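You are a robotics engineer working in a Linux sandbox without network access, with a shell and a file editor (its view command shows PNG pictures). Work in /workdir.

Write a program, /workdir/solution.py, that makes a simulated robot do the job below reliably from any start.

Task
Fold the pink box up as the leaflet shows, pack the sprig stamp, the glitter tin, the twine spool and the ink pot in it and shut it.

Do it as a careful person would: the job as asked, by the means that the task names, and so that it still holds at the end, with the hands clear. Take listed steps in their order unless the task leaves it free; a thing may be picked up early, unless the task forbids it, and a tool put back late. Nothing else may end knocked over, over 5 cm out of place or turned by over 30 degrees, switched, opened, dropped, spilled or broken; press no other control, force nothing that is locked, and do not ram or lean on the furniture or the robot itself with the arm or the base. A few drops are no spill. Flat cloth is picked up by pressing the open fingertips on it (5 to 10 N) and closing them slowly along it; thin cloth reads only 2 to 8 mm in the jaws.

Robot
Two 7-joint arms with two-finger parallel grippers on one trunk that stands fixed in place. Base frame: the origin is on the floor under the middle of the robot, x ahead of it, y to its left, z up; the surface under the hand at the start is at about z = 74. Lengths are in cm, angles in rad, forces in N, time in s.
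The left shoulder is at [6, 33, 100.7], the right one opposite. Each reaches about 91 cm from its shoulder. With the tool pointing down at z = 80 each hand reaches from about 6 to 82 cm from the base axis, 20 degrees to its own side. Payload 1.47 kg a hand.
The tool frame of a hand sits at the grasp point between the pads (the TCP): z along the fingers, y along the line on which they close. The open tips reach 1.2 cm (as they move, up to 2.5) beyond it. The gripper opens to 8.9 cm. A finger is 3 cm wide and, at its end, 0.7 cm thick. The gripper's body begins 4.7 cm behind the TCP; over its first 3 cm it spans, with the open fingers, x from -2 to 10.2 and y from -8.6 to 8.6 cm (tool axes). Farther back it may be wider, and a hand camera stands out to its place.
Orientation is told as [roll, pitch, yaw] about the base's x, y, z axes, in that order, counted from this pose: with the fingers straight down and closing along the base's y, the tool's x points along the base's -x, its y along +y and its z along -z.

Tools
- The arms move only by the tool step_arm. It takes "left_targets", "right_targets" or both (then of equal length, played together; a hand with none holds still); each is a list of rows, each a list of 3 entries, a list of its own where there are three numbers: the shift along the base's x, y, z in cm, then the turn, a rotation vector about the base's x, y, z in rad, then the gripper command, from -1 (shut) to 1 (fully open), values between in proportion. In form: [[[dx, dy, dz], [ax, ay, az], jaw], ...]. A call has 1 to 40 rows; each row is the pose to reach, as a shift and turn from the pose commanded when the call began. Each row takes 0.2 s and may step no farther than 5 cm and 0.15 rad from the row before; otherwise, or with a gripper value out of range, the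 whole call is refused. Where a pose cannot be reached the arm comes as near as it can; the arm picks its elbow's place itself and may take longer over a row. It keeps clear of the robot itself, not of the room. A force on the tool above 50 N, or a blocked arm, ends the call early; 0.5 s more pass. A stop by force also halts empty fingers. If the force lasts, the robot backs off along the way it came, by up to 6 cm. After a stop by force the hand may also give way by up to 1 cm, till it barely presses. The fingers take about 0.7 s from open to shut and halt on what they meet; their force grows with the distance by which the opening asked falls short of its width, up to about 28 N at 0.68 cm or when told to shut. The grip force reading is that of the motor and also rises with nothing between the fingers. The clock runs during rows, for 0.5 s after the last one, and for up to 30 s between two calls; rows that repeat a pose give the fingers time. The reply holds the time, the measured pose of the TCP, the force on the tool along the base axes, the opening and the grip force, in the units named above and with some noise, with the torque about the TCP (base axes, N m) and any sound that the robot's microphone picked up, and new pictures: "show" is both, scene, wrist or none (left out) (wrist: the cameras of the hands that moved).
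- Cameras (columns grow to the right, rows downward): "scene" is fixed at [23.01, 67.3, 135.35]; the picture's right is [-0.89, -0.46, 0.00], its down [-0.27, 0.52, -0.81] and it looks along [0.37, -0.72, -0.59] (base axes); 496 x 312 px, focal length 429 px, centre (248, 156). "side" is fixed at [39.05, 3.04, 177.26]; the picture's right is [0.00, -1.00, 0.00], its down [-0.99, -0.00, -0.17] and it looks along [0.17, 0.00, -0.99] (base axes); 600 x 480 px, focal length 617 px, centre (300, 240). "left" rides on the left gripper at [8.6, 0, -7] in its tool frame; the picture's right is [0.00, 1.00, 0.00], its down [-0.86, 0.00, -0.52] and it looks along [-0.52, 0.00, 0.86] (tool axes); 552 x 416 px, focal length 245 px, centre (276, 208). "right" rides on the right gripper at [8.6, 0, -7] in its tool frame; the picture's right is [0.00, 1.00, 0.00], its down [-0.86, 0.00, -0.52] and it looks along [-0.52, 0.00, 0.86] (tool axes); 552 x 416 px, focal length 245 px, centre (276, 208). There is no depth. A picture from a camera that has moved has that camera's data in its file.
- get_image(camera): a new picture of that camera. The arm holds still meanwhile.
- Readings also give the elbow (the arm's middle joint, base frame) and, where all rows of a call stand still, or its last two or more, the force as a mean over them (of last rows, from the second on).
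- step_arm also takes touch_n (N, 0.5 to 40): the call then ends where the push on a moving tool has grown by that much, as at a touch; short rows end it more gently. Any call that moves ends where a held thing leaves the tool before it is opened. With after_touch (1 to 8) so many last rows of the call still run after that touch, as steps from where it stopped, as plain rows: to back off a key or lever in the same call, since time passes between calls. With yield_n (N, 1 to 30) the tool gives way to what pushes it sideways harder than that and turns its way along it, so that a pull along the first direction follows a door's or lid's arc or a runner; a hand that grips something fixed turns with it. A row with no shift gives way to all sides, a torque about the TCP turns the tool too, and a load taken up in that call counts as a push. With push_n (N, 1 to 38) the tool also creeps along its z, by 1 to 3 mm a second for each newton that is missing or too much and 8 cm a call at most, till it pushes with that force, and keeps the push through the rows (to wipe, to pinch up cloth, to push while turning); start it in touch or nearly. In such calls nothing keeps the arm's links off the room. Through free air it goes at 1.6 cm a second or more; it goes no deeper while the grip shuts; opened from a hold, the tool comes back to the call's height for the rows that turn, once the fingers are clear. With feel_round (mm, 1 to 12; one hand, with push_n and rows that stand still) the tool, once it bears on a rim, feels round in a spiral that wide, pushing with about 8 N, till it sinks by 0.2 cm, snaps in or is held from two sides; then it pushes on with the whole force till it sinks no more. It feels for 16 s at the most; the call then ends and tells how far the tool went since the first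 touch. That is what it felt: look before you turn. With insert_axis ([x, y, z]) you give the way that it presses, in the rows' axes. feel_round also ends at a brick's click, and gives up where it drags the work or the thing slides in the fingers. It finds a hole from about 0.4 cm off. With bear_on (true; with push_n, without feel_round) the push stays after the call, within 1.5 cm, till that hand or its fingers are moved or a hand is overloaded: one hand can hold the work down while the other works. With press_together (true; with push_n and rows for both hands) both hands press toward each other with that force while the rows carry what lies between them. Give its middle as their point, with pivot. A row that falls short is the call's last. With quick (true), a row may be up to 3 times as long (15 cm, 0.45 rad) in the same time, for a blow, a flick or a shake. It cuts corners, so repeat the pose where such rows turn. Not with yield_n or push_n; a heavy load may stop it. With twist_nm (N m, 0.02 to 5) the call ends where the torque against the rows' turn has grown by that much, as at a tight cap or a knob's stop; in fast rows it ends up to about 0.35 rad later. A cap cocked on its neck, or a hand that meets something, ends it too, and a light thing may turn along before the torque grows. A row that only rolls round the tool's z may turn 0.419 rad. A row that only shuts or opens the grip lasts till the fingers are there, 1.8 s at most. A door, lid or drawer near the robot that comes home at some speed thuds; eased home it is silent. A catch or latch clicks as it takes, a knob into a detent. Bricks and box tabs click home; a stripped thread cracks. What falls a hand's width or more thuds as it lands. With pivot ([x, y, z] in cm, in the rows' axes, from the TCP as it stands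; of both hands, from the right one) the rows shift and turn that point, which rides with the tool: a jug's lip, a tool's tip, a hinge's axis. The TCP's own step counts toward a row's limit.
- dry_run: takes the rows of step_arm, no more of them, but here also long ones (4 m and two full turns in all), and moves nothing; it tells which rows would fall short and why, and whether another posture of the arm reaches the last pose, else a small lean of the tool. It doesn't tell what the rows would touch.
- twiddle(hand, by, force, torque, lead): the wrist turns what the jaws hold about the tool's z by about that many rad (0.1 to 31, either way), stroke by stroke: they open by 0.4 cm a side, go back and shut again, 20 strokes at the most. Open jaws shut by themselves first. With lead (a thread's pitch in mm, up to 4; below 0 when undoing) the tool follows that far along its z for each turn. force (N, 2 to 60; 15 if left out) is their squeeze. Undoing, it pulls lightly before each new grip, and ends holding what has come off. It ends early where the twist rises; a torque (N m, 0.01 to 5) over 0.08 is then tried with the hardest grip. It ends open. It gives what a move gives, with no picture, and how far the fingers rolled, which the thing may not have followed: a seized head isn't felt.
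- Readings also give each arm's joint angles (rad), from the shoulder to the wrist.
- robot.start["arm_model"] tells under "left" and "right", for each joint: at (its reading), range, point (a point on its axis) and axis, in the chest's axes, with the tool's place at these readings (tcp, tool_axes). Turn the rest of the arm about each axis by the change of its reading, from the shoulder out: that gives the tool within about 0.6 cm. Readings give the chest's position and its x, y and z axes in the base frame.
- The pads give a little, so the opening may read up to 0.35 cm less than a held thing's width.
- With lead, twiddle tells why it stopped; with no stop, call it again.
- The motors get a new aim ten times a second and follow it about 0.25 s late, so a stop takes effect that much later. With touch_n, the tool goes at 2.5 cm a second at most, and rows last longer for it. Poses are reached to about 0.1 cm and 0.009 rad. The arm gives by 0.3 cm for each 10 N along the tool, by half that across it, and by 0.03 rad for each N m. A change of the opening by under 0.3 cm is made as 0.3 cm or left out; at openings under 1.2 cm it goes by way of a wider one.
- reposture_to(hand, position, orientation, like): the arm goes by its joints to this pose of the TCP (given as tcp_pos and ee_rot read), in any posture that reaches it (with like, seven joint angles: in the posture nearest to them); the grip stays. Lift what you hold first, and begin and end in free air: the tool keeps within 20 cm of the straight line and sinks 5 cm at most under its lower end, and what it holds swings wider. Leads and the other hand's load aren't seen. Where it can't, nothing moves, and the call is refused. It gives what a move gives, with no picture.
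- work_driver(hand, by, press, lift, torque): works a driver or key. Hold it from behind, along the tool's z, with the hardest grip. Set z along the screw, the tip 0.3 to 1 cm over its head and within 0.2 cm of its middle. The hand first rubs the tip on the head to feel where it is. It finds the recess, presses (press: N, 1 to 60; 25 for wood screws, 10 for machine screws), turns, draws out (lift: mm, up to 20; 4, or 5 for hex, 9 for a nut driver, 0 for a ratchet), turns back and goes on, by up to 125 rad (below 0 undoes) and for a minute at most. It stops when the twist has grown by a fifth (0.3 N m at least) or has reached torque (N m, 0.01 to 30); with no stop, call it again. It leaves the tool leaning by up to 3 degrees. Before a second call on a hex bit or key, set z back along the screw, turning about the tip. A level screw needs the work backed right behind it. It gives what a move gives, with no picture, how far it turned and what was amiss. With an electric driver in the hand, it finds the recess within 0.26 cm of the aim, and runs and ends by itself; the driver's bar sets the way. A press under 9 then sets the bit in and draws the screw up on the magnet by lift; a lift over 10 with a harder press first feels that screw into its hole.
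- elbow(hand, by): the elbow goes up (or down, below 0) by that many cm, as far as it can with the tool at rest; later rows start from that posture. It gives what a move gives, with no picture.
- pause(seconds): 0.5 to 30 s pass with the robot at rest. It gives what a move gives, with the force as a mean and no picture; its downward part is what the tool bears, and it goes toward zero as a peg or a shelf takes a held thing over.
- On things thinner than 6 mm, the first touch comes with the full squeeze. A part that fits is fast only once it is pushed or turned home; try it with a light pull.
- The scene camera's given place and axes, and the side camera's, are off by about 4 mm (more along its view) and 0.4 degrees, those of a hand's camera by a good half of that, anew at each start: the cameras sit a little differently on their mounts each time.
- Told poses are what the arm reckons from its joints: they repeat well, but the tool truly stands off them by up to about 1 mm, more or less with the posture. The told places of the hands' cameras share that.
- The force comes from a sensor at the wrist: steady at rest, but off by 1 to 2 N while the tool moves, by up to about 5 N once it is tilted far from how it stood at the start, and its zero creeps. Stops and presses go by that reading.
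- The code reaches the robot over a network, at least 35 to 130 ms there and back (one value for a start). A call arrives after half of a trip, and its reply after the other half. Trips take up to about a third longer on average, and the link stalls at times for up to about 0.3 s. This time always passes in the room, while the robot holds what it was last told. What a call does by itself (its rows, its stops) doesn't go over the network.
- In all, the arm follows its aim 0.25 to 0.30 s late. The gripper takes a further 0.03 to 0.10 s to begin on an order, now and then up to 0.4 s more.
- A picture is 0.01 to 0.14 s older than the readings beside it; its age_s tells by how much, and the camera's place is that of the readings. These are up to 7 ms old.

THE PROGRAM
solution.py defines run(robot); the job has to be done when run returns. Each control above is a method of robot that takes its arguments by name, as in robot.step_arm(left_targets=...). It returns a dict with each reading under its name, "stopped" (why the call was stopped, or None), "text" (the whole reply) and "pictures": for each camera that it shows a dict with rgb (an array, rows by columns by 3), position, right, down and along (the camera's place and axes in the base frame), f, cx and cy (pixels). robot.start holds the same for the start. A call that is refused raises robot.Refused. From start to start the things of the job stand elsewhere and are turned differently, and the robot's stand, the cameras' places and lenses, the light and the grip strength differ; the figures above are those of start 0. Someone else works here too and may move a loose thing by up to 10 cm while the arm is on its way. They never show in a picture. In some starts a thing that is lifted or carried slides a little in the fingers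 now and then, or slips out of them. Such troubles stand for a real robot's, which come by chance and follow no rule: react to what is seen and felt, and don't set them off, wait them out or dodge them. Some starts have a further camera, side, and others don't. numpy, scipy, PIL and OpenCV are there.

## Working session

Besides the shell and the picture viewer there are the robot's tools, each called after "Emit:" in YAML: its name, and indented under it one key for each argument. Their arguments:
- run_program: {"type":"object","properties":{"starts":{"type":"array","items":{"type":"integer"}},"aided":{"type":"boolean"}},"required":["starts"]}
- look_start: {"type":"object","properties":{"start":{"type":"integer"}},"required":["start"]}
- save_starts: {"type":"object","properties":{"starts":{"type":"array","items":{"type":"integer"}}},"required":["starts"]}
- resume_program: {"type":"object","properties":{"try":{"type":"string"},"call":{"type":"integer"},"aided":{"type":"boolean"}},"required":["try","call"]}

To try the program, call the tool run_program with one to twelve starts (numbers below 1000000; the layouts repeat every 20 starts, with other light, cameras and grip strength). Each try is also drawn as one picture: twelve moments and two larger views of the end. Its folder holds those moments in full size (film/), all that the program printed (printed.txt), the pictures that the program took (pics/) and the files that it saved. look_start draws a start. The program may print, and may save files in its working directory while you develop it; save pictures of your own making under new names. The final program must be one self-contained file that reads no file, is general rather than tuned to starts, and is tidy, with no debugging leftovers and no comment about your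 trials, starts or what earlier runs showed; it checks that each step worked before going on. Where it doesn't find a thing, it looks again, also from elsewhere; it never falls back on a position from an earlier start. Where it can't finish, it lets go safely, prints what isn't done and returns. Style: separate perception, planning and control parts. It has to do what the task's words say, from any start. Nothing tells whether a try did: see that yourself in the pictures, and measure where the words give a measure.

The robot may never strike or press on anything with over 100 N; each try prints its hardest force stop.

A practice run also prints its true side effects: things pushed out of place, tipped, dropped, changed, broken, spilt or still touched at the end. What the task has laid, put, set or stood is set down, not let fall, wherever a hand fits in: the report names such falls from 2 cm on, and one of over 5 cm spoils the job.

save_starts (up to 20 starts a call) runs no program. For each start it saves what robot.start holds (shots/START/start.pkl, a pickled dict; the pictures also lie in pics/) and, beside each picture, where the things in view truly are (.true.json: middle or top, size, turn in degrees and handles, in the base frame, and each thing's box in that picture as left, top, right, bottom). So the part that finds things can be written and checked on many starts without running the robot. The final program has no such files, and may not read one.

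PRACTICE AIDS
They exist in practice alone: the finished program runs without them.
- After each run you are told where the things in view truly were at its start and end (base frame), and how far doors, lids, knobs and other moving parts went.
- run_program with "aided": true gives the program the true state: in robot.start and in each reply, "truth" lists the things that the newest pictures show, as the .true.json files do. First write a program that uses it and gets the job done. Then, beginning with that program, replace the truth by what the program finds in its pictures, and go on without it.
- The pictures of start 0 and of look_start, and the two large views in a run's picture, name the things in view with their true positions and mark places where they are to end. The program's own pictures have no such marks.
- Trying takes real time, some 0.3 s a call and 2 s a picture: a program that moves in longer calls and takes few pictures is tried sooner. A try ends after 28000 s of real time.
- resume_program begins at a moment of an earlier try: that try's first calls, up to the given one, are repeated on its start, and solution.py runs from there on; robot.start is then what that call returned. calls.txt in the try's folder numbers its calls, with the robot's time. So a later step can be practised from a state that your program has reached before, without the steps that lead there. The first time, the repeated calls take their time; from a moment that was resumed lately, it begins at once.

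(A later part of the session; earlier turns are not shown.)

```bash
cd /workdir; cat src/c_planning.py src/e_control.py
```

```text
# ======================================================================================
# Planning: travel and the items
# ======================================================================================

Grasp = namedtuple('Grasp', 'yaw tilt width')


def heading(rotation, hand):
    """The tool's turn about the vertical, counted within the range of that hand's wrist."""
    _, _, z, w = Rotation.from_matrix(rotation @ TOOL_DOWN).as_quat()
    return HANDS[hand] * ((HANDS[hand] * np.degrees(2 * np.arctan2(z, w)) + 50) % 360 - 50)


def orientation(yaw, pitch=0.0):
    return about_z(yaw) @ spin((0, np.radians(pitch), 0)) @ TOOL_DOWN


def between(hand, start, end):
    """A straight way to a pose that turns the wrist the way round that it can go."""
    yaws = [heading(pose.rotation, hand) for pose in (start, end)]
    leans = [turn_between(TOOL_DOWN, about_z(-yaw) @ pose.rotation) for yaw, pose in zip(yaws, (start, end))]
    count = 1 + int(max(abs(yaws[1] - yaws[0]) / 7.5, np.linalg.norm(end.position - start.position) / 3.5))
    return [Pose(start.position + (end.position - start.position) * t,
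                 about_z(yaws[0] + (yaws[1] - yaws[0]) * t) @ spin(leans[0] + (leans[1] - leans[0]) * t) @ TOOL_DOWN,
                 end.opening) for t in np.arange(1, count + 1) / count]


def through(hand, poses):
    return [pose for start, end in zip(poses, poses[1:]) for pose in between(hand, start, end)]


def shifted(pose, shift):
    return pose._replace(position=pose.position + shift, load=None)


def at_height(pose, height):
    """The pose raised, where it is lower, to a height above the table."""
    return shifted(pose, UP * max(0.0, TABLE_Z + height - pose.position[2]))


def rest_pose(hand):
    """Out of the way, with the camera over the table's near edge and a view of that half of it."""
    return Pose(vec(40, 27 * HANDS[hand], TABLE_Z + 36), orientation(10 * HANDS[hand], 8), OPEN)


class Obstacles:
    """What a hand has to keep clear of."""

    def __init__(self, room, box, items=()):
        self.room = room
        shares = np.linspace(0, 1, 12)[:, None, None]
        clouds = []
        for outline in box.outlines().values():
            rim = (outline + (np.roll(outline, -1, 0) - outline) * shares).reshape(-1, 3)
            clouds += [outline.mean(0) + (rim - outline.mean(0)) * k for k in (1.0, 0.75, 0.5, 0.25)]
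        for item in items:
            shape = ITEMS[item.name]
            clouds += [item.position + footprint(shape, item.yaw) + UP * shape.height * k for k in (0.5, 1.0)]
        points = np.vstack(clouds)
        self.tree = cKDTree(np.vstack([points[points[:, 2] > TABLE_Z + 0.5], np.zeros((1, 3))]))

    def clearance(self, poses):
        points = np.vstack([part for pose in poses for part in hand_parts(pose)])
        return min(self.room.distance(points).min(), self.tree.query(points, distance_upper_bound=5.0)[0].min())

    def clearest(self, ways, enough=2.0):
        """The first of the ways that is clear enough, or else the clearest."""
        clearances = []
        for way in ways:
            clearances.append(self.clearance(way))
            if clearances[-1] >= enough:
                break
        return ways[int(np.argmax(clearances))]


def travel_path(hand, start, goal, obstacles):
    """Up, across and down to a pose, as low as is clear; where need be, in front of the leaflet."""
    front = obstacles.room.leaflet.origin[0] - 12
    ways = []
    for height in (12, 18, 26):
        top, over = at_height(start, height), at_height(goal, height)
        for detour in ([], [shifted(pose, vec(min(0.0, front - pose.position[0]), 0, 0)) for pose in (top, over)]):
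            ways.append(through(hand, [top] + detour + [over]))
    way = obstacles.clearest(ways)
    lift = [at_height(start, way[0].position[2] - TABLE_Z)] if start.position[2] < TABLE_Z + 11 else []
    return lift + way + between(hand, way[-1], goal)


def grasp_pose(grasp, place, slack=0.0, height=0.0):
    """The hand round an item whose foot is at a place, the lowest finger corner just off the surface."""
    rotation = orientation(grasp.yaw, grasp.tilt)
    along = rotation[:, 2]
    tip = place + along * (1, 1, 0) + UP * (0.35 + 1.55 * abs(sin(grasp.tilt)) + height)
    return Pose(tip - along * tip_reach(grasp.width), rotation, float(np.clip(grasp.width + slack, 0, OPEN)))


def grasp_choices(hand, item, shoulder, obstacles):
    """Grasps that keep clear, the upright ones first. A tilt leans the hand back toward its shoulder."""
    shape = ITEMS[item.name]
    bearing = np.degrees(np.arctan2(*(item.position - shoulder)[1::-1]))
    if shape.round:
        turns = [(bearing + 15 * k, shape.width) for k in range(24)]
    else:
        turns = [(item.yaw + 90 * k, shape.length if k % 2 else shape.width) for k in range(4)]
    choices = []
    for yaw, width in turns:
        facing = cos(yaw - bearing)
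        twist = HANDS[hand] * (heading(orientation(yaw), hand) - bearing)
        for tilt in (0, 10, 20, 30, 40, 50) if abs(facing) > 0.7 else (0,):
            grasp = Grasp(yaw, -tilt * np.sign(facing), width)
            pose = grasp_pose(grasp, item.position, 2.4)
            if np.vstack(hand_parts(pose)[4:])[:, 2].min() > TABLE_Z + 1.5:
                room = min(obstacles.clearance([pose, shifted(pose, 6 * UP)]), 2.0)
                if room > 0.5:
                    cost = tilt + 8 * (2 - room) + abs(twist - 35) / 30 + 20 * (width > shape.width)
                    choices.append((cost, grasp))
    return [grasp for _, grasp in sorted(choices)]


def carry_path(hand, start, goal, obstacles):
    """A level way for a held item: straight, or along a lane nearer to the robot."""
    room = obstacles.room
    ways = [between(hand, start, goal)]
    for lane in (room.leaflet.origin[0] - 11, min(goal.position[0], start.position[0]), room.edge + 4):
        first, second = (shifted(pose, vec(min(0.0, lane - pose.position[0]), 0, 0)) for pose in (start, goal))
        for rotation in (start.rotation, goal.rotation, TOOL_DOWN):
            ways.append(through(hand, [start, first, first._replace(rotation=rotation),
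                                       second._replace(rotation=rotation), second, goal]))
    return obstacles.clearest(ways, 1.5)


BLANK_MIDDLE = 6.9
WORK_ZONE = [(-19, 19, -19, 39), (-11, 11, -22, 0), (-6, 6, -26, 45)]


def work_place(box, room):
    """The box square to the table, the blank midway between the hands and the near edge and the leaflet."""
    side = np.sign(sin(box['yaw']))
    strip = room.leaflet.origin[0] - room.edge
    return box.having({'x': room.edge + np.clip(0.47 * strip, 14.2, 16.5), 'y': -side * BLANK_MIDDLE,
                       'yaw': box['yaw'] + wrap(90 * side - box['yaw'])})


def slide_stages(box, goal):
    """The box on its way to a place: it turns about the blank's middle first, then it shifts."""
    middle = box.to_world((0, BLANK_MIDDLE, 0))
    turned = []
    for yaw in np.linspace(box['yaw'], goal['yaw'], 2 + int(abs(goal['yaw'] - box['yaw']) / 4))[1:]:
        x, y, _ = middle - BLANK_MIDDLE * vec(cos(yaw), sin(yaw), 0)
        turned.append(box.having({'x': x, 'y': y, 'yaw': yaw}))
    start = turned[-1].origin
    count = 2 + int(np.linalg.norm(goal.origin - start) / 1.2)
    return turned + [goal.having({'x': x, 'y': y}) for x, y, _ in np.linspace(start, goal.origin, count)[1:]]


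def room_to_spare(points, box, goal):
    """How far points on the table are from all that the blank sweeps and the hands need at its place."""
    def outside(local, u0, u1, v0, v1):
        u, v = local[..., 0], local[..., 1]
        return np.hypot(np.maximum(0, np.maximum(u0 - u, u - u1)), np.maximum(0, np.maximum(v0 - v, v - v1)))

    gaps = [outside(goal.to_box(points), *zone) for zone in WORK_ZONE]
    gaps += [outside(stage.to_box(points), *zone) for stage in [box] + slide_stages(box, goal)
             for zone in ((-13.6, 13.6, -14, 27.5), (-9, 9, -18.3, 32))]
    return np.min(gaps, 0)


def parking_places(hand, item, others, room, box, goal):
    """Free places on a hand's side of the table that it reaches upright, the best first."""
    places = block((room.edge + 6, 66), HANDS[hand] * vec(15, 52), (TABLE_Z, TABLE_Z), 1.5)
    places = places[[room.on_table(place, 4.0) for place in places]]
    spare = np.minimum(room_to_spare(places, box, goal), room.distance(places) - 4)
    for other in others:
        spare = np.minimum(spare, np.linalg.norm(places - other.position, axis=1) - 5)
    cost = np.linalg.norm(places - item.position, axis=1) + 20 * np.maximum(0, 5 - spare)
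    return places[np.argsort(cost)][spare[np.argsort(cost)] > 3]


# ======================================================================================
# Control
# ======================================================================================

class Setback(Exception):
    """A step did not go as planned; it may be tried again."""


class Arms:
    """Moves the hands along paths of absolute poses and keeps the readings."""
    JOINT_STIFFNESS = vec(1250, 1200, 750, 810)
    EASY_POSTURE = [0.2, -0.3, 0.0, 2.0, 0.0, 1.6, -2.8]

    def __init__(self, robot):
        self.robot = robot
        self.model = robot.start['arm_model']
        self.readings = robot.start
        self.sounds = ''
        self.aim = {hand: self.pose(hand) for hand in HANDS}

    def pose(self, hand):
        rotation = Rotation.from_euler('xyz', self.readings[hand + '_ee_rot']).as_matrix() @ TOOL_DOWN
        opening = float(np.clip(self.readings[hand + '_opening'], 0, OPEN))
        return Pose(vec(*self.readings[hand + '_tcp_pos']), rotation, opening)

    def force(self, hand):
        return vec(*self.readings[hand + '_wrist_force'])

    def shoulder(self, hand):
        return vec(*self.readings['chest position']) + self.model[hand]['point'][0]

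    def give(self, hand):
        """How far the tool yields for each newton on it, from the springiness of the first four joints."""
        model, matrix, shift, joints = self.model[hand], np.eye(3), np.zeros(3), []
        for point, axis, zero, angle in zip(model['point'], model['axis'], model['at'],
                                            self.readings[hand + '_joint angles']):
            point, axis = matrix @ point + shift, unit(matrix @ axis)
            joints.append((point, axis))
            turn = spin(axis * (angle - zero))
            matrix, shift = turn @ matrix, turn @ (shift - point) + point
        tcp = matrix @ model['tcp'] + shift
        jacobian = np.array([np.cross(axis, tcp - point) for point, axis in joints[:4]]).T
        return jacobian * (0.01 / self.JOINT_STIFFNESS) @ jacobian.T + 0.025 * np.eye(3)

    def strain(self, hand):
        """The force on the tool as told by how far it stands off its aim; it has no drift."""
        return np.linalg.solve(self.give(hand), self.pose(hand).position - self.aim[hand].position)

    def _note(self, reply):
        self.readings = reply
        self.sounds += ' '.join(re.findall(r'heard:.*', reply['text']))

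    def _rows(self, paths):
        """Paths of equal length in steps that are allowed; an expected load is met by aiming into it."""
        rows, last = {hand: [] for hand in paths}, {hand: self.aim[hand] for hand in paths}
        give = {hand: self.give(hand) for hand in paths}
        for index in range(max(map(len, paths.values()))):
            goals = {hand: path[min(index, len(path) - 1)] for hand, path in paths.items()}
            goals = {hand: goal if goal.load is None else shifted(goal, -give[hand] @ goal.load)
                     for hand, goal in goals.items()}
            turns = {hand: turn_between(last[hand].rotation, goals[hand].rotation) for hand in paths}
            shifts = {hand: goals[hand].position - last[hand].position for hand in paths}
            count = 1 + int(max(max(np.linalg.norm(shifts[hand]) / 4.5, np.linalg.norm(turns[hand]) / 0.145)
                                for hand in paths))
            for hand in paths:
                rows[hand] += [Pose(last[hand].position + shifts[hand] * t, spin(turns[hand] * t) @ last[hand].rotation,
                                    goals[hand].opening) for t in np.arange(1, count + 1) / count]
            last = goals
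        return rows

    def _targets(self, rows):
        return {hand + '_targets': [[(pose.position - self.aim[hand].position).tolist(),
                                     turn_between(self.aim[hand].rotation, pose.rotation).tolist(),
                                     float(np.clip(pose.opening / 4.445 - 1, -1, 1))] for pose in poses]
                for hand, poses in rows.items()}

    def move_both(self, paths, touch=None, holding=False):
        """Plays the paths together. Returns whether they ended at a touch, where one is asked for."""
        rows = self._rows(paths)
        for _ in range(40):
            part = {hand: poses[:40] for hand, poses in rows.items()}
            self._note(self.robot.step_arm(**self._targets(part), **({'touch_n': touch} if touch else {})))
            reason, before = self.readings['stopped'], dict(self.aim)
            if not reason:
                self.aim.update({hand: poses[-1] for hand, poses in part.items()})
                rows = {hand: poses[40:] for hand, poses in rows.items()}
                if not any(rows.values()):
                    return False
                continue
            for hand in HANDS:
                opening = part[hand][-1].opening if hand in part else before[hand].opening
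                self.aim[hand] = self.pose(hand)._replace(opening=opening)
            if touch and 'as much as was asked' in reason:
                return True
            if holding or 'left the tool' not in reason:
                raise Setback(reason)
            done = int(re.search(r'row (\d+)', reason).group(1))
            rows = self._rows({hand: rows[hand][done - 1:] if hand in rows else [before[hand]] for hand in HANDS})
        raise Setback('the move was stopped again and again')

    def move(self, hand, path, **options):
        return self.move_both({hand: path}, **options)

    def glide(self, paths, holding=False):
        """A move through free air: the hands have to arrive, and their aim is trued to the readings."""
        self.move_both({hand: path + path[-1:] for hand, path in paths.items()}, holding=holding)
        for hand in paths:
            pose, aim = self.pose(hand), self.aim[hand]
            off = np.linalg.norm(pose.position - aim.position)
            twisted = np.linalg.norm(turn_between(aim.rotation, pose.rotation))
            if off > 0.15 or twisted > 0.015:
                self.aim[hand] = pose._replace(opening=aim.opening)
            if off > 2.0 or twisted > 0.25:
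                raise Setback(f'the {hand} hand fell short by {off:.1f} cm and {twisted:.2f} rad')

    def reaches(self, hand, path):
        """Whether the arm can follow a path from where it is."""
        coarse = path[:-1][::1 + len(path) // 36] + path[-1:]
        return 'short' not in self.robot.dry_run(**self._targets({hand: coarse}))['text']

    def unwind(self, hand):
        """High over the table: takes a shoulder that has wound itself round back to an easy posture."""
        if abs(self.readings[hand + '_joint angles'][2]) > 1.0:
            self._note(self.robot.elbow(hand=hand, by=10))
            with suppress(self.robot.Refused):
                self._note(self.robot.reposture_to(hand=hand, position=self.readings[hand + '_tcp_pos'],
                                                   orientation=self.readings[hand + '_ee_rot'], like=self.EASY_POSTURE))
            self.aim[hand] = self.pose(hand)

    def wait(self, seconds):
        self._note(self.robot.pause(seconds=seconds))


class Eyes:
    """Takes pictures and turns them into views."""

    def __init__(self, robot, arms):
        self.robot, self.arms = robot, arms
        self.cameras = {name: Camera() for name in robot.start['pictures']}

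    def view(self, name):
        picture = self.robot.get_image(camera=name)['pictures'][name]
        return View(picture, self.cameras[name], self.arms.pose(name) if name in HANDS else None,
                    [self.arms.pose(hand) for hand in HANDS if hand != name])
```

```bash
cd /workdir; cat src/d_folding.py
```

```text
# ======================================================================================
# Planning: the folds
# ======================================================================================

TO_LID, TO_FRONT, TO_ROBOT, AWAY = (0, 1), (0, -1), (-1, 0), (1, 0)
INWARD = {'near': AWAY, 'far': TO_ROBOT}
FRONT_CHAIN = ('front wall', 'wall top', 'inner wall')
WALL_V, WALL_TOP = -7.82, 4.85


def tool(box, tip, lean=0.0, toward=TO_LID, camera=AWAY, opening=0.0, pad=None, load=None):
    """A hand pose told in the box frame.

    The tool points down and leans `toward` a direction. `tip` is the middle between the finger tips
    or, with `pad`, the pad's edge on the finger whose pad faces that way. `load` is the force that
    the work is expected to put on the tool. The wrist has the most play with the camera turned away
    from the robot.
    """
    z = box.axes @ vec(toward[0] * sin(lean), toward[1] * sin(lean), -cos(lean))
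    y = unit(np.cross(z, box.axes @ vec(*camera, 0)))
    position = box.to_world(tip) - z * tip_reach(opening)
    if pad is not None:
        position = position + y * np.sign(y @ box.axes @ vec(*pad, 0)) * opening / 2
    return Pose(position, np.stack([np.cross(y, z), y, z], 1), opening,
                None if load is None else box.axes @ vec(*load))


def dwell(path, rows=2):
    return path + path[-1:] * rows


def pressing(box, spot, level, force, gaps=(3.0, 1.5, 0.7, 0.3, 0.1), **how):
    """Shut fingers land slowly on a spot at a level, and end in a push with the force."""
    level += 0.3 * sin(how.get('lean', 0))
    return ([tool(box, (*spot, level + gap), **how) for gap in gaps]
            + dwell([tool(box, (*spot, level), load=(0, 0, force * share), **how) for share in (0.1, 0.3, 0.6, 1)]))


def easing_off(pose, height):
    """From where a pressing hand truly is: unload first, so that nothing is dragged, then rise."""
    return [pose, pose, shifted(pose, 0.5 * UP), shifted(pose, height * UP)]


def dragging(box, goal, v, toward):
    """One of the two hands that press on the blank and slide it: a finger grips better than the table."""
    landings = [pressing(stage, (0, v), CARD, 8, gaps=(9.0, 3.0, 1.5, 0.7, 0.3, 0.1), lean=12, toward=toward)
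                for stage in [box] + slide_stages(box, goal)]
    return landings[0] + dwell([landing[-1] for landing in landings[1:]])


class Leaf:
    """Paths for the pad of one open finger against the free edge of a panel whose crease is on the table."""
    STAND_OFF = 0.6

    def __init__(self, box, hinge, outward, length, camera=AWAY, opening=OPEN):
        self.box, self.hinge, self.outward = box, vec(*hinge), vec(*outward)
        self.length, self.camera, self.opening = length, camera, opening

    def pad(self, out, z, lean=2.5, press=0.0):
        return tool(self.box, (*(self.hinge + self.outward * out), z), lean, -self.outward, self.camera,
                    self.opening, -self.outward, (0, 0, press))

    def viewpoint(self):
        return self.pad(self.opening / 2 - 3.5, 9.0)

    def beside(self, *heights):
        return [self.pad(self.length + self.STAND_OFF, z) for z in heights]

    def landing(self):
        return self.beside(2.0, 1.0, 0.5, 0.2) + [self.pad(self.length + self.STAND_OFF, 0.03, press=4)] * 3

    def lifting(self, floor, top, squeeze, curl):
        """The tip slides along the table into the card's edge; the pad's friction then takes it up.

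        `curl` is how much the card's chord shortens on the way.
        """
        radius = self.length - squeeze
        path = dwell([self.pad(out, floor, press=2.5)
                      for out in (self.length + 0.3, self.length + 0.05, self.length - squeeze / 2, radius)], 4)
        for angle in (1, 3, 8, 14, 20, 27, (27 + top) / 2, top):
            r = radius - curl * (angle / top) ** 2
            path.append(self.pad(r * cos(angle) + 0.1 * sin(angle), floor + r * sin(angle)))
        return dwell(path)

    def against(self, angle, lean=None):
        lean = np.interp(angle, (90, 140), (2.5, 19.5)) if lean is None else lean
        if angle <= 90:
            return self.pad(self.length * cos(angle) + HALF * sin(angle), max(0.3, self.length * sin(angle) - 0.9), lean)
        r = self.length - 1.0
        return self.pad(r * cos(angle) + HALF * sin(angle), HALF + r * sin(angle) - HALF * cos(angle), lean)

    def folding(self, end):
        return dwell(self.beside(3.0, 1.0, 0.4) + [self.against(angle) for angle in [*range(10, int(end), 10), end]])

    def leaving(self, end):
        if end < 110:
            return [self.against(angle) for angle in (80, 65, 50)] + self.beside(3.0, 8.0)
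        return ([self.against(angle, 20) for angle in (140, 125, 110, 95)]
                + [self.pad(1.5, self.length + 0.3, 15), self.pad(1.5, 9.0, 10)])


def ear_leaf(box, side, end):
    u, sign, length = (10.9, -1, 5.68) if end == 'front' else (11.95, 1, 5.18)
    return Leaf(box, (SIDES[side] * u, sign * 7.82), (0, sign), length, INWARD[side])


def lid_leaf(box, name):
    if name == 'flap':
        return Leaf(box, (0, 27.97), TO_LID, 3.7, AWAY, 4.0)
    s = SIDES[name.split()[0]]
    return Leaf(box, (s * 8.2, 23.8), (s, 0), 3.7, TO_LID, 5.0)


class Side:
    """A side is raised by pushing on the outer edge of its upright front ear."""

    def __init__(self, box, name):
        self.box, self.s = box, SIDES[name]
        self.start = box[name + ' side'] if box[name + ' side'] > 30 else 0.0
        self.along = 4.7 if self.start and name == 'far' else 3.2

    def at(self, angle, out=4.35, along=None, push=0.0):
        radial, normal = vec(self.s * cos(angle), 0, sin(angle)), vec(-self.s * sin(angle), 0, cos(angle))
        tip = vec(self.s * 8.65, WALL_V, HALF) + radial * out + normal * (along or self.along)
        return tool(self.box, tip, 12, TO_LID, TO_LID, OPEN, (-self.s, 0), radial * push)

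    def viewpoint(self):
        return shifted(self.at(self.start, 5.1 + self.start / 40), 4.5 * UP)

    def raising(self):
        start, force = self.start, 3.0 if self.start else 5.0
        approach = [self.at(start, 6.0), self.at(start, 5.0)] if start else [self.at(0, 5.1), self.at(0, 4.6)]
        return dwell([self.viewpoint()] + approach + [
            self.at(angle, 4.25, push=force * min(1, 0.2 + (angle - start) / 40))
            for angle in [start, start + 4, *np.arange(start + 10, 88, 10), 90, 91]])

    def leaving(self):
        return [self.at(angle) for angle in (85, 75, 65, 55, 48)] + [self.at(48, 5.5), self.at(60, 8.0)]


def on_back_ears(box, roll, z, force=0.0):
    """Open fingers over the two back ears: the near one is on its ear, the far one is rolled up."""
    return tool(box, (-5.15 + 0.7 * cos(roll), 7.82, z + 0.7 * sin(roll)), roll, (1, 0), TO_LID, OPEN, (1, 0),
                (0, 0, force))


def taking_near_side(box):
    stages = [(6, 0), (5, 0), (4.4, 0), (4.0, 0), (3.8, 0), (3.6, 3), (3.6, 6), (3.6, 6), (3.4, 10), (3.3, 10)]
    return dwell([on_back_ears(box, 12, z, force) for z, force in stages])


def taking_both_sides(box):
    stages = [(8, 10), (5, 10), (3, 10), (2, 12), (1, 15), (0, 20)]
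    return dwell([on_back_ears(box, roll, 3.2, force) for roll, force in stages])


def finger_depth(lean, facing, corners):
    """How far the finger's (sideways, upward) corners stand out from its tip against a face's normal."""
    sideways, upward = vec(cos(lean), sin(lean)), vec(-sin(lean), cos(lean))
    return max(-(a * sideways + b * upward) @ facing for a, b in corners)


ONE_FINGER = ((0, 0), (0.7, 0), (1.37, 0.85))
SHUT_FINGERS = ONE_FINGER + tuple((-a, b) for a, b in ONE_FINGER)


def chain(*angles):
    return dict(zip(FRONT_CHAIN, map(float, angles)))


class FrontWall:
    """Paths in the (v, z) plane that roll the front wall, the wall top and the inner wall in."""

    def __init__(self, box):
        self.box = box
        self.leaf = Leaf(box, (0, -8.15), TO_FRONT, 9.5)
        self.angles = [max(0.0, box[name]) for name in FRONT_CHAIN]
        self.edge_height = self.on_inner_wall(self.angles, 4.3)[1]
        self.curl = self.angles[1] + self.angles[2]

    @staticmethod
    def on_inner_wall(angles, along, lean=0.0, corners=None):
        """A point of the inner wall or, with a finger's corners, the tip that touches its outer face there."""
        turned = np.cumsum(angles)
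        point = vec(-8.15, HALF) + vec(4.5, 0.68, along) @ np.stack([-cos(turned), sin(turned)], 1)
        facing = vec(-sin(turned[2]), -cos(turned[2]))
        return point + facing * (HALF + finger_depth(lean, facing, corners)) if corners else point

    def viewpoint(self):
        return tool(self.box, (0, -14.0, 12.0), opening=OPEN)

    def coaxing(self, angles):
        """The pad, just under the free edge, bends the three creases until the front wall keeps a slope."""
        path = []
        for angle in angles:
            turned = 2.4 * angle
            v, z = self.on_inner_wall((angle, 0.8 * angle, 0.6 * angle), 4.3 if turned <= 90 else 3.3)
            out = -8.15 - v + HALF * sin(turned) - 0.3 * max(0, 1 - turned / 90)
            path.append(self.leaf.pad(out, max(0.3, z - (turned <= 90))))
        return path

    def coaxing_up(self):
        return dwell([self.leaf.pad(10.3, z) for z in (5.0, 1.0, 0.4)]
                     + self.coaxing((0, 3, 6, 10, 14, 18, 22, 26, 30, 35, 40)))

    def coaxing_off(self):
        return self.coaxing((30, 22)) + [self.leaf.pad(10.3, 4.5), self.leaf.pad(11.5, 9.0)]

    def shut_on(self, angles):
        turned = sum(angles)
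        lean = np.interp(turned, (150, 200, 240), (15, 12, 0))
        if turned < 70:
            v, z = self.on_inner_wall(angles, 4.3) + (-0.85 - HALF * sin(turned), -2.0)
        else:
            v, z = self.on_inner_wall(angles, np.interp(turned, (90, 180, 270), (2.7, 3.1, 3.9)), lean, SHUT_FINGERS)
        return tool(self.box, (0, v, max(z, 0.25)), lean)

    def rolling(self):
        """Shut fingers push the chain over and down into the tray, which sets its three creases."""
        wall, top, inner = self.angles
        strained = vec(min(1.5 * top + 12, 91), min(1.3 * inner + 9, 60))
        stages = [(angle, *(vec(top, inner) + (strained - (top, inner)) * np.clip((angle - wall) / 25, 0, 1)))
                  for angle in np.arange(wall - 7, 91, 7)]
        stages += [(91, angle, strained[1]) for angle in np.arange(strained[0], 91, 12)]
        stages += [(91, 91, angle) for angle in (*np.arange(strained[1], 70, 11), 74, 78, 82)]
        path = [self.shut_on(stage) for stage in stages]
        outside = shifted(path[0], self.box.axes @ (0, -3, 0))
        return dwell([at_height(outside, 12)] * 4 + [outside] + path)

    def rolling_off(self):
        return [self.shut_on((91, 91, 78)), tool(self.box, (0, -4, 2)), tool(self.box, (0, -4, 8), 10),
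                tool(self.box, (0, -10, 11), 10)]

    def _inner_pad(self, point, lean, opening):
        return tool(self.box, (4.5, *point), lean, TO_LID, AWAY, opening, TO_FRONT)

    def pinching(self):
        """The outer finger stands the front wall up; the inner one then draws the inner wall down to it."""
        def pushing(angle, opening=6.2):
            point = vec(-8.15, HALF) + 3.3 * vec(-cos(angle), sin(angle)) - HALF * vec(sin(angle), cos(angle))
            return self._inner_pad(point + opening * vec(cos(25), sin(25)), 25, opening)

        angles = np.linspace(np.clip(self.angles[0] - 10, 15, 75), 90, 7)
        path = [pushing(angle, opening) for angle, opening in zip(angles, np.linspace(8.4, 6.2, 7))]
        outside = shifted(path[0], self.box.axes @ (0, -1.8, 0))
        path = [shifted(outside, 8 * UP)] * 3 + [outside] + dwell(path)
        path += [pushing(90, opening) for opening in (5.6, 5.0, 4.4, 4.4)]
        for angle in (50, 56, 62, 62, 68, 74, 79, 79, 79):
            lean = min(25, 0.33 * (166 - 2 * angle))
            point = self.on_inner_wall((90, angle, angle), np.interp(angle, (50, 80), (3.1, 3.2)), lean, ONE_FINGER)
            path.append(self._inner_pad(point, lean, (point[0] + 8.3) / cos(lean)))
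        for opening in (2.0, 1.6, 1.25, 0.6):
            path += [self._inner_pad((max(opening, 1) - 8.3, 1.6), 0, max(opening, 1))._replace(opening=opening)] * 4
        return path

    def pinching_off(self):
        return [self._inner_pad((-6.3, z), 0, 3.0) for z in (1.6, 1.6, 1.6, 9.0)]

    def locking(self, force):
        """The other hand leans in beside the pinch and presses on the wall top."""
        return dwell(pressing(self.box, (-6.0, -7.5), WALL_TOP + 0.1, force, gaps=(5.0, 2.0, 0.9, 0.5, 0.2), lean=35,
                              toward=(sin(40), -cos(40)), camera=TO_FRONT), 4)


def on_front_wall(box, opening, z=1.8, rock=0.0):
    """Fingers astride the finished front wall, with the tray rocked about its back crease."""
    dv, dz = WALL_V - 8.17, z - HALF
    tip = (0, 8.17 + dv * cos(rock) + dz * sin(rock), HALF - dv * sin(rock) + dz * cos(rock))
    return tool(box, tip, rock, TO_FRONT, opening=1.0)._replace(opening=opening)


def wedge(box, tip, lean=45.0, load=None, camera=AWAY):
    """The open hand leans in from beyond the lid; the tip is that of its lower finger."""
    return tool(box, tip, lean, TO_FRONT, camera, OPEN, TO_FRONT, load)


def prying(box, name):
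    """For a wing or the flap: the way under it while the lid floats, the way up and the way out."""
    if name == 'flap':
        def at(out, z, lean=45):
            return wedge(box, (0, 27.97 + out, z), lean)

        return ([at(6, 8), at(6, 2), at(6, 0.8), at(2.3, 0.8)],
                [at(2.6 * cos(a) + HALF, 2.6 * sin(a), lean) for a, lean in ((35, 45), (45, 42), (55, 38), (65, 35))],
                [at(2.6, 1.2, 35), at(4.5, 1.2, 35), at(4.5, 6, 35)])

    def at(out, z, v=24.3):
        side = name.split()[0]
        return wedge(box, (SIDES[side] * (9.75 + out), v, z), camera=INWARD[side])

    return ([at(2.5, 8, 29), at(2.5, 2, 29), at(2.5, 0.8, 29), at(2.5, 0.8)],
            [at(3.1 * cos(a) + HALF, 3.1 * sin(a) - 1.4) for a in (50, 58, 66)],
            [at(2.8, 0.9), at(4.3, 1.2), at(4.3, 6, 28)])


def on_lid(back, lid, along, off=HALF):
    """The (v, z) of a point that lies off the lid's outer face, for angles of the back wall and the lid."""
    turned = back + lid
    return (vec(8.17, HALF) + 4.5 * vec(cos(back), sin(back)) + along * vec(cos(turned), sin(turned))
            + off * vec(sin(turned), -cos(turned)))


def under_lid(box, back, along=13.6):
    return wedge(box, (0, *on_lid(back, 0, along)))


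class Closing:
    """Poses that shut the box. `slope` is the lid's angle above the level, once the back wall stands."""

    def __init__(self, box):
        self.box = box

    def guard(self, v, z, force=0.0):
        """The front hand on or before the front wall, leaning clear of the lid."""
        return tool(self.box, (0, v, z), 42, load=(0, 0, force))

    def behind_lid(self, back, lid, along=13.5, lean=55):
        """The upper finger's outer face on the lid."""
        facing = vec(-sin(back + lid), -cos(back + lid))
        point = on_lid(back, lid, along, HALF + finger_depth(lean, facing, ONE_FINGER))
        return wedge(self.box, (0, *(point + OPEN * vec(cos(lean), -sin(lean)))), lean)

    def cap(self, slope, gap=0.0, force=0.0):
        """The lower finger behind the back wall, the upper one on the lid."""
        corner = on_lid(90, 0, 0, 0)
        tip = vec(corner[0] + HALF + gap, 3.3)
        rise = (corner - tip) @ vec(sin(slope), cos(slope)) - 0.1
        return wedge(self.box, (0, *tip), slope + np.degrees(np.arcsin(rise / OPEN)), (0, force, 0))

    def on_flap(self, slope, flap, along=None, lean=25, force=0.0):
        """Shut fingers on the flap's outer face, and always above the front wall."""
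        crease, turned = on_lid(88, 92 - slope, 15.3, 0), 180 - slope + flap
        direction = vec(cos(turned), sin(turned))
        along = min(along or np.interp(flap, (45, 99), (3.5, 2.8)), (5.75 - crease[1]) / min(direction[1], -0.01))
        tip = crease + along * direction + HALF * vec(sin(turned), -cos(turned)) - 0.7 * vec(cos(lean), sin(lean))
        return tool(self.box, (0, *tip), lean, load=(0, -force, 0))


SLOTS = {'sprig stamp': (3.5, 2.9), 'glitter tin': (-3.7, 2.9), 'ink pot': (3.6, -2.8), 'twine spool': (-3.6, -2.8)}


def in_tray(box, item):
    u, v, _ = box.to_box(item.position)
    return abs(u) < 8.5 and abs(v) < 8.0


def free_slot(box, item, others):
    """The item's own slot or, where another item lies there, the roomiest one."""
    def room(slot):
        return min([np.linalg.norm(box.to_box(other.position)[:2] - slot) for other in others] + [5.0])

    return max([SLOTS[item.name], *SLOTS.values()], key=room)


def packing_place(box, room):
    """Far enough from the table's edge that items can be carried round the lid over the table."""
    square = work_place(box, room)
    return square.having({'x': max(square['x'], min(room.edge + 20, room.leaflet.origin[0] - 13))})
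```

```bash
cd /workdir; cat src/f_bench.py src/g_items.py
```

```text
class Bench:
    """What is known about the table, and the moves and looks that all steps share."""
    SEARCH_POSES = [(52, 36, 34, 15, 0), (44, 16, 34, 0, -8), (56, 22, 30, 35, -10)]

    def __init__(self, robot):
        self.arms = Arms(robot)
        self.eyes = Eyes(robot, self.arms)
        self.room = None
        self.box = Box({'x': 0.0, 'y': 0.0, 'yaw': 90.0})
        self.items = []
        self.packed = False

    @property
    def front_hand(self):
        return 'right' if sin(self.box['yaw']) > 0 else 'left'

    @property
    def lid_hand(self):
        return 'left' if sin(self.box['yaw']) > 0 else 'right'

    def obstacles(self, without=None):
        return Obstacles(self.room, self.box, [item for item in self.items if item is not without])

    def travel(self, hand, goal):
        self.arms.glide({hand: travel_path(hand, self.arms.aim[hand], goal, self.obstacles())})

    def rest(self, *hands):
        paths = {}
        for hand in hands:
            start, goal = self.arms.aim[hand], rest_pose(hand)
            if np.linalg.norm(start.position - goal.position) > 1:
                paths[hand] = (travel_path(hand, start, goal, self.obstacles()) if self.room
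                               else through(hand, [start, at_height(start, 32), goal]))
        if paths:
            self.arms.glide(paths)
        for hand in paths:
            self.arms.unwind(hand)

    def overviews(self):
        """Yields a growing list of views: from the resting hands, then from elsewhere."""
        self.rest(*HANDS)
        views = [self.eyes.view(hand) for hand in HANDS]
        yield views
        for x, y, height, yaw, pitch in self.SEARCH_POSES:
            for hand, s in HANDS.items():
                goal = Pose(vec(x, s * y, TABLE_Z + height), orientation(s * yaw, pitch), OPEN)
                self.arms.glide({hand: between(hand, self.arms.aim[hand], goal)})
                views = views + [self.eyes.view(hand)]
                self.rest(hand)
            yield views
        yield views + [self.eyes.view(name) for name in self.eyes.cameras if name not in HANDS]

    def survey(self, *choices):
        """Finds the table, the box and the items afresh. Each list of choices names creases to measure."""
        spreads = {'x': 2.0, 'y': 2.0, 'yaw': 6.0, **{name: 12.0 for options in choices for name in options[0]}}
        missing = 'the table or the leaflet'
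        for views in self.overviews():
            self.room = self.room or find_room(views)
            if not self.room:
                continue
            finder, missing = BoxFinder(views, self.room), 'the box'
            box = finder.by_area(self.box, spreads, choices)
            if finder.agreement(box) < 0.85:
                box = max(box, finder.by_area(finder.anywhere(self.box), spreads, choices), key=finder.agreement)
            fit = finder.by_edges(box, box, spreads)
            if fit.agreement < 0.75:
                continue
            self.box, missing = Box(fit.box.values), 'an item'
            if self.packed:
                return
            self.items = find_items(views, self.room)
            if len(self.items) == len(ITEMS):
                return
        raise Setback(missing + ' is not to be seen')

    def look(self, hand, *choices, drift=0.5):
        """Trues the box's place by a hand's camera, and measures the creases that the choices name."""
        creases = [name for options in choices for name in options[0]]
        spreads = {'x': drift, 'y': drift, 'yaw': 3 * drift, **dict.fromkeys(creases, 10.0)}
        finder = BoxFinder([self.eyes.view(hand)], self.room)
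        rough = finder.by_area(self.box, spreads, choices)
        fit = finder.by_edges(rough, self.box.having({name: rough[name] for name in creases}), spreads)
        if fit.agreement < 0.75 or np.linalg.norm(fit.box.origin - self.box.origin) > 2.5:
            raise Setback('the box is not where it was')
        self.box = fit.box
        return fit

    def expect(self, creases):
        self.box = self.box.having(creases)

    def let_up(self, hand, height=6.0):
        self.arms.move(hand, easing_off(self.arms.pose(hand)._replace(opening=self.arms.aim[hand].opening), height))

    def calibrate(self):
        """Finds how the hand cameras sit on their mounts, from views of the flat blank from several sides."""
        views = []
        for hand, s in HANDS.items():
            for x, y, height, yaw, pitch in ((-6, 10, 20, 0, 15), (-2, 2, 16, 90, 20), (-8, 8, 14, 170, 12)):
                goal = Pose(vec(self.box['x'] + x, s * y, TABLE_Z + height), orientation(s * yaw, pitch), OPEN)
                self.travel(hand, goal)
                views.append(self.eyes.view(hand))
            self.rest(hand)
        finder, cameras = BoxFinder(views, self.room), [self.eyes.cameras[hand] for hand in HANDS]
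        fit = finder.by_edges(self.box, self.box, {'x': 1.0, 'y': 1.0, 'yaw': 3.0}, cameras)
        if min(BoxFinder([view], self.room).agreement(fit.box) for view in views) < 0.85:
            for camera in cameras:
                camera.mount = np.zeros(6)
            raise Setback('the views of the blank disagree')
        self.box = fit.box


class Carrier:
    """Picks the items up and sets them down."""
    CARRY_HEIGHT, OVER_WALL = 2.9, 5.6

    def __init__(self, bench):
        self.bench, self.arms = bench, bench.arms
        self.held = None

    def hand_for(self, item):
        return 'left' if item.position[1] > 0 else 'right'

    def choose_grasp(self, hand, item):
        bench = self.bench
        obstacles = bench.obstacles(without=item)
        for grasp in grasp_choices(hand, item, self.arms.shoulder(hand), obstacles)[:40]:
            way = travel_path(hand, self.arms.aim[hand], grasp_pose(grasp, item.position, 2.4, 6), obstacles)
            if self.arms.reaches(hand, way + [grasp_pose(grasp, item.position + vec(1, 0, 0), 2.4)]):
                return grasp
        raise Setback(f'no grasp reaches the {item.name}')

    def pick(self, hand, item):
        """Takes an item after a last look from above it. Returns it as then seen, and the grasp."""
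        bench, arms = self.bench, self.arms
        grasp = self.choose_grasp(hand, item)
        bench.travel(hand, grasp_pose(grasp, item.position, OPEN, 6))
        seen = [other for other in find_items([bench.eyes.view(hand)], bench.room)
                if np.linalg.norm(other.position - item.position) < 2.5]
        if not seen:
            raise Setback(f'the {item.name} is not where it was')
        bench.items = [other for other in bench.items if other is not item]
        if not ITEMS[item.name].round:
            grasp = grasp._replace(yaw=grasp.yaw + wrap(seen[0].yaw - item.yaw, 90))
        item = item._replace(position=seen[0].position, yaw=seen[0].yaw)
        arms.glide({hand: [grasp_pose(grasp, item.position, 2.4, height) for height in (6, 6, 4, 2.8)]})
        if arms.move(hand, [grasp_pose(grasp, item.position, 2.4)], touch=8):
            raise Setback(f'the fingers met something at the {item.name}')
        arms.move(hand, [grasp_pose(grasp, item.position, slack) for slack in (1.2, 0.4, -1.2, -1.2, -1.2)])
        if abs(arms.pose(hand).opening - grasp.width + 0.15) > 0.7:
            arms.move(hand, [grasp_pose(grasp, item.position, 2.4)] * 3)
            raise Setback(f'the fingers did not close on the {item.name}')
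        self.held = hand
        self.carry(hand, [grasp_pose(grasp, item.position, -1.2, height) for height in (0.8, self.CARRY_HEIGHT)])
        return item, grasp

    def carry(self, hand, path):
        width = self.arms.pose(hand).opening
        self.arms.glide({hand: path}, holding=True)
        if self.arms.pose(hand).opening < width - 0.8:
            raise Setback('the item has slipped out')

    def set_down(self, hand, grasp, place, slack):
        """Lowers the held item until it bears on what is under it, and lets go."""
        arms = self.arms
        arms.move(hand, [grasp_pose(grasp, place, -1.2, -0.3)], touch=3, holding=True)
        height = arms.pose(hand).position[2] - grasp_pose(grasp, place).position[2]
        if height > 1.5:
            self.carry(hand, [grasp_pose(grasp, place, -1.2, height + 1)])
            raise Setback('the item met something on its way down')
        height = max(height, 0.0)
        arms.move(hand, [grasp_pose(grasp, place, slack, height)] * 3)
        self.held = None
        arms.glide({hand: [grasp_pose(grasp, place, slack, height + up) for up in (1.5, 4, 7)]})

    def park(self, hand, item, grasp, goal):
        """Sets the held item down at a free place that is out of the work's way."""
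        bench = self.bench
        for place in parking_places(hand, item, bench.items, bench.room, bench.box, goal)[:60:4]:
            for turn in (0, 30, 60, -30):
                turned = grasp._replace(yaw=grasp.yaw + turn * HANDS[hand])
                down = grasp_pose(turned, place, 2.0)
                way = carry_path(hand, self.arms.aim[hand], grasp_pose(turned, place, -1.2, self.CARRY_HEIGHT),
                                 bench.obstacles())
                if bench.obstacles().clearance([down]) > 1 and self.arms.reaches(hand, way + [down]):
                    self.carry(hand, way)
                    self.set_down(hand, turned, place, 2.0)
                    bench.items.append(item._replace(position=place, yaw=item.yaw + turn * HANDS[hand]))
                    return
        raise Setback(f'there is no free place for the {item.name}')

    def clear_for(self, goal):
        """Parks the items that lie where the box is to go or the hands have to work."""
        bench = self.bench
        for item in sorted(bench.items, key=lambda each: -abs(each.position[1])):
            if room_to_spare(item.position, bench.box, goal) < ITEMS[item.name].length / 2 + 0.5:
                hand = self.hand_for(item)
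                bench.rest(*(other for other in HANDS if other != hand))
                self.park(hand, *self.pick(hand, item), goal)

    def stow(self, hand, item, grasp):
        """Takes the held item low to the tray's side, then over the wall to its slot."""
        bench = self.bench
        front = hand == bench.front_hand
        bench.look(bench.lid_hand if front else bench.front_hand, sweep('back wall', 88, 24), drift=1.0)
        box = bench.box
        u, v = free_slot(box, item, bench.items)
        grasp = grasp._replace(yaw=box['yaw'] + 180 * front)
        gate = box.to_world((u, -14, 0) if front else (-16, min(v, 0), 0))
        self.carry(hand, carry_path(hand, self.arms.aim[hand], grasp_pose(grasp, gate, -1.2, self.CARRY_HEIGHT),
                                    bench.obstacles()))
        bench.look(bench.lid_hand if front else bench.front_hand, drift=0.3)
        slot = bench.box.to_world((u, v, CARD))
        self.carry(hand, through(hand, [self.arms.aim[hand], grasp_pose(grasp, gate, -1.2, self.OVER_WALL),
                                        grasp_pose(grasp, slot, -1.2, self.OVER_WALL - CARD)]))
        self.set_down(hand, grasp, slot, 0.9)

    def pack(self):
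        """Packs items until all four are seen in the tray. One that needs a tilted hand is fetched first."""
        bench = self.bench
        for _ in range(3 * len(ITEMS)):
            bench.survey(sweep('back wall', 88, 24))
            loose = [item for item in bench.items if not in_tray(bench.box, item)]
            if not loose:
                bench.packed = True
                return
            item = min(loose, key=lambda each: np.linalg.norm(each.position - bench.box.origin))
            hand = self.hand_for(item)
            item, grasp = self.pick(hand, item)
            if grasp.tilt:
                self.park(hand, item, grasp, bench.box)
            else:
                self.stow(hand, item, grasp)
        raise Setback('the items do not stay in the tray')

    def let_go(self):
        """Sets a held item down on whatever is under it."""
        hand, self.held = self.held, None
        if hand and self.arms.pose(hand).opening > 2.5:
            pose = self.arms.aim[hand]
            self.arms.move(hand, [shifted(pose, UP * (TABLE_Z + 2.2 - pose.position[2]))], touch=3)
            self.arms.move(hand, [self.arms.aim[hand]._replace(opening=self.arms.pose(hand).opening + 1)] * 3)
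```

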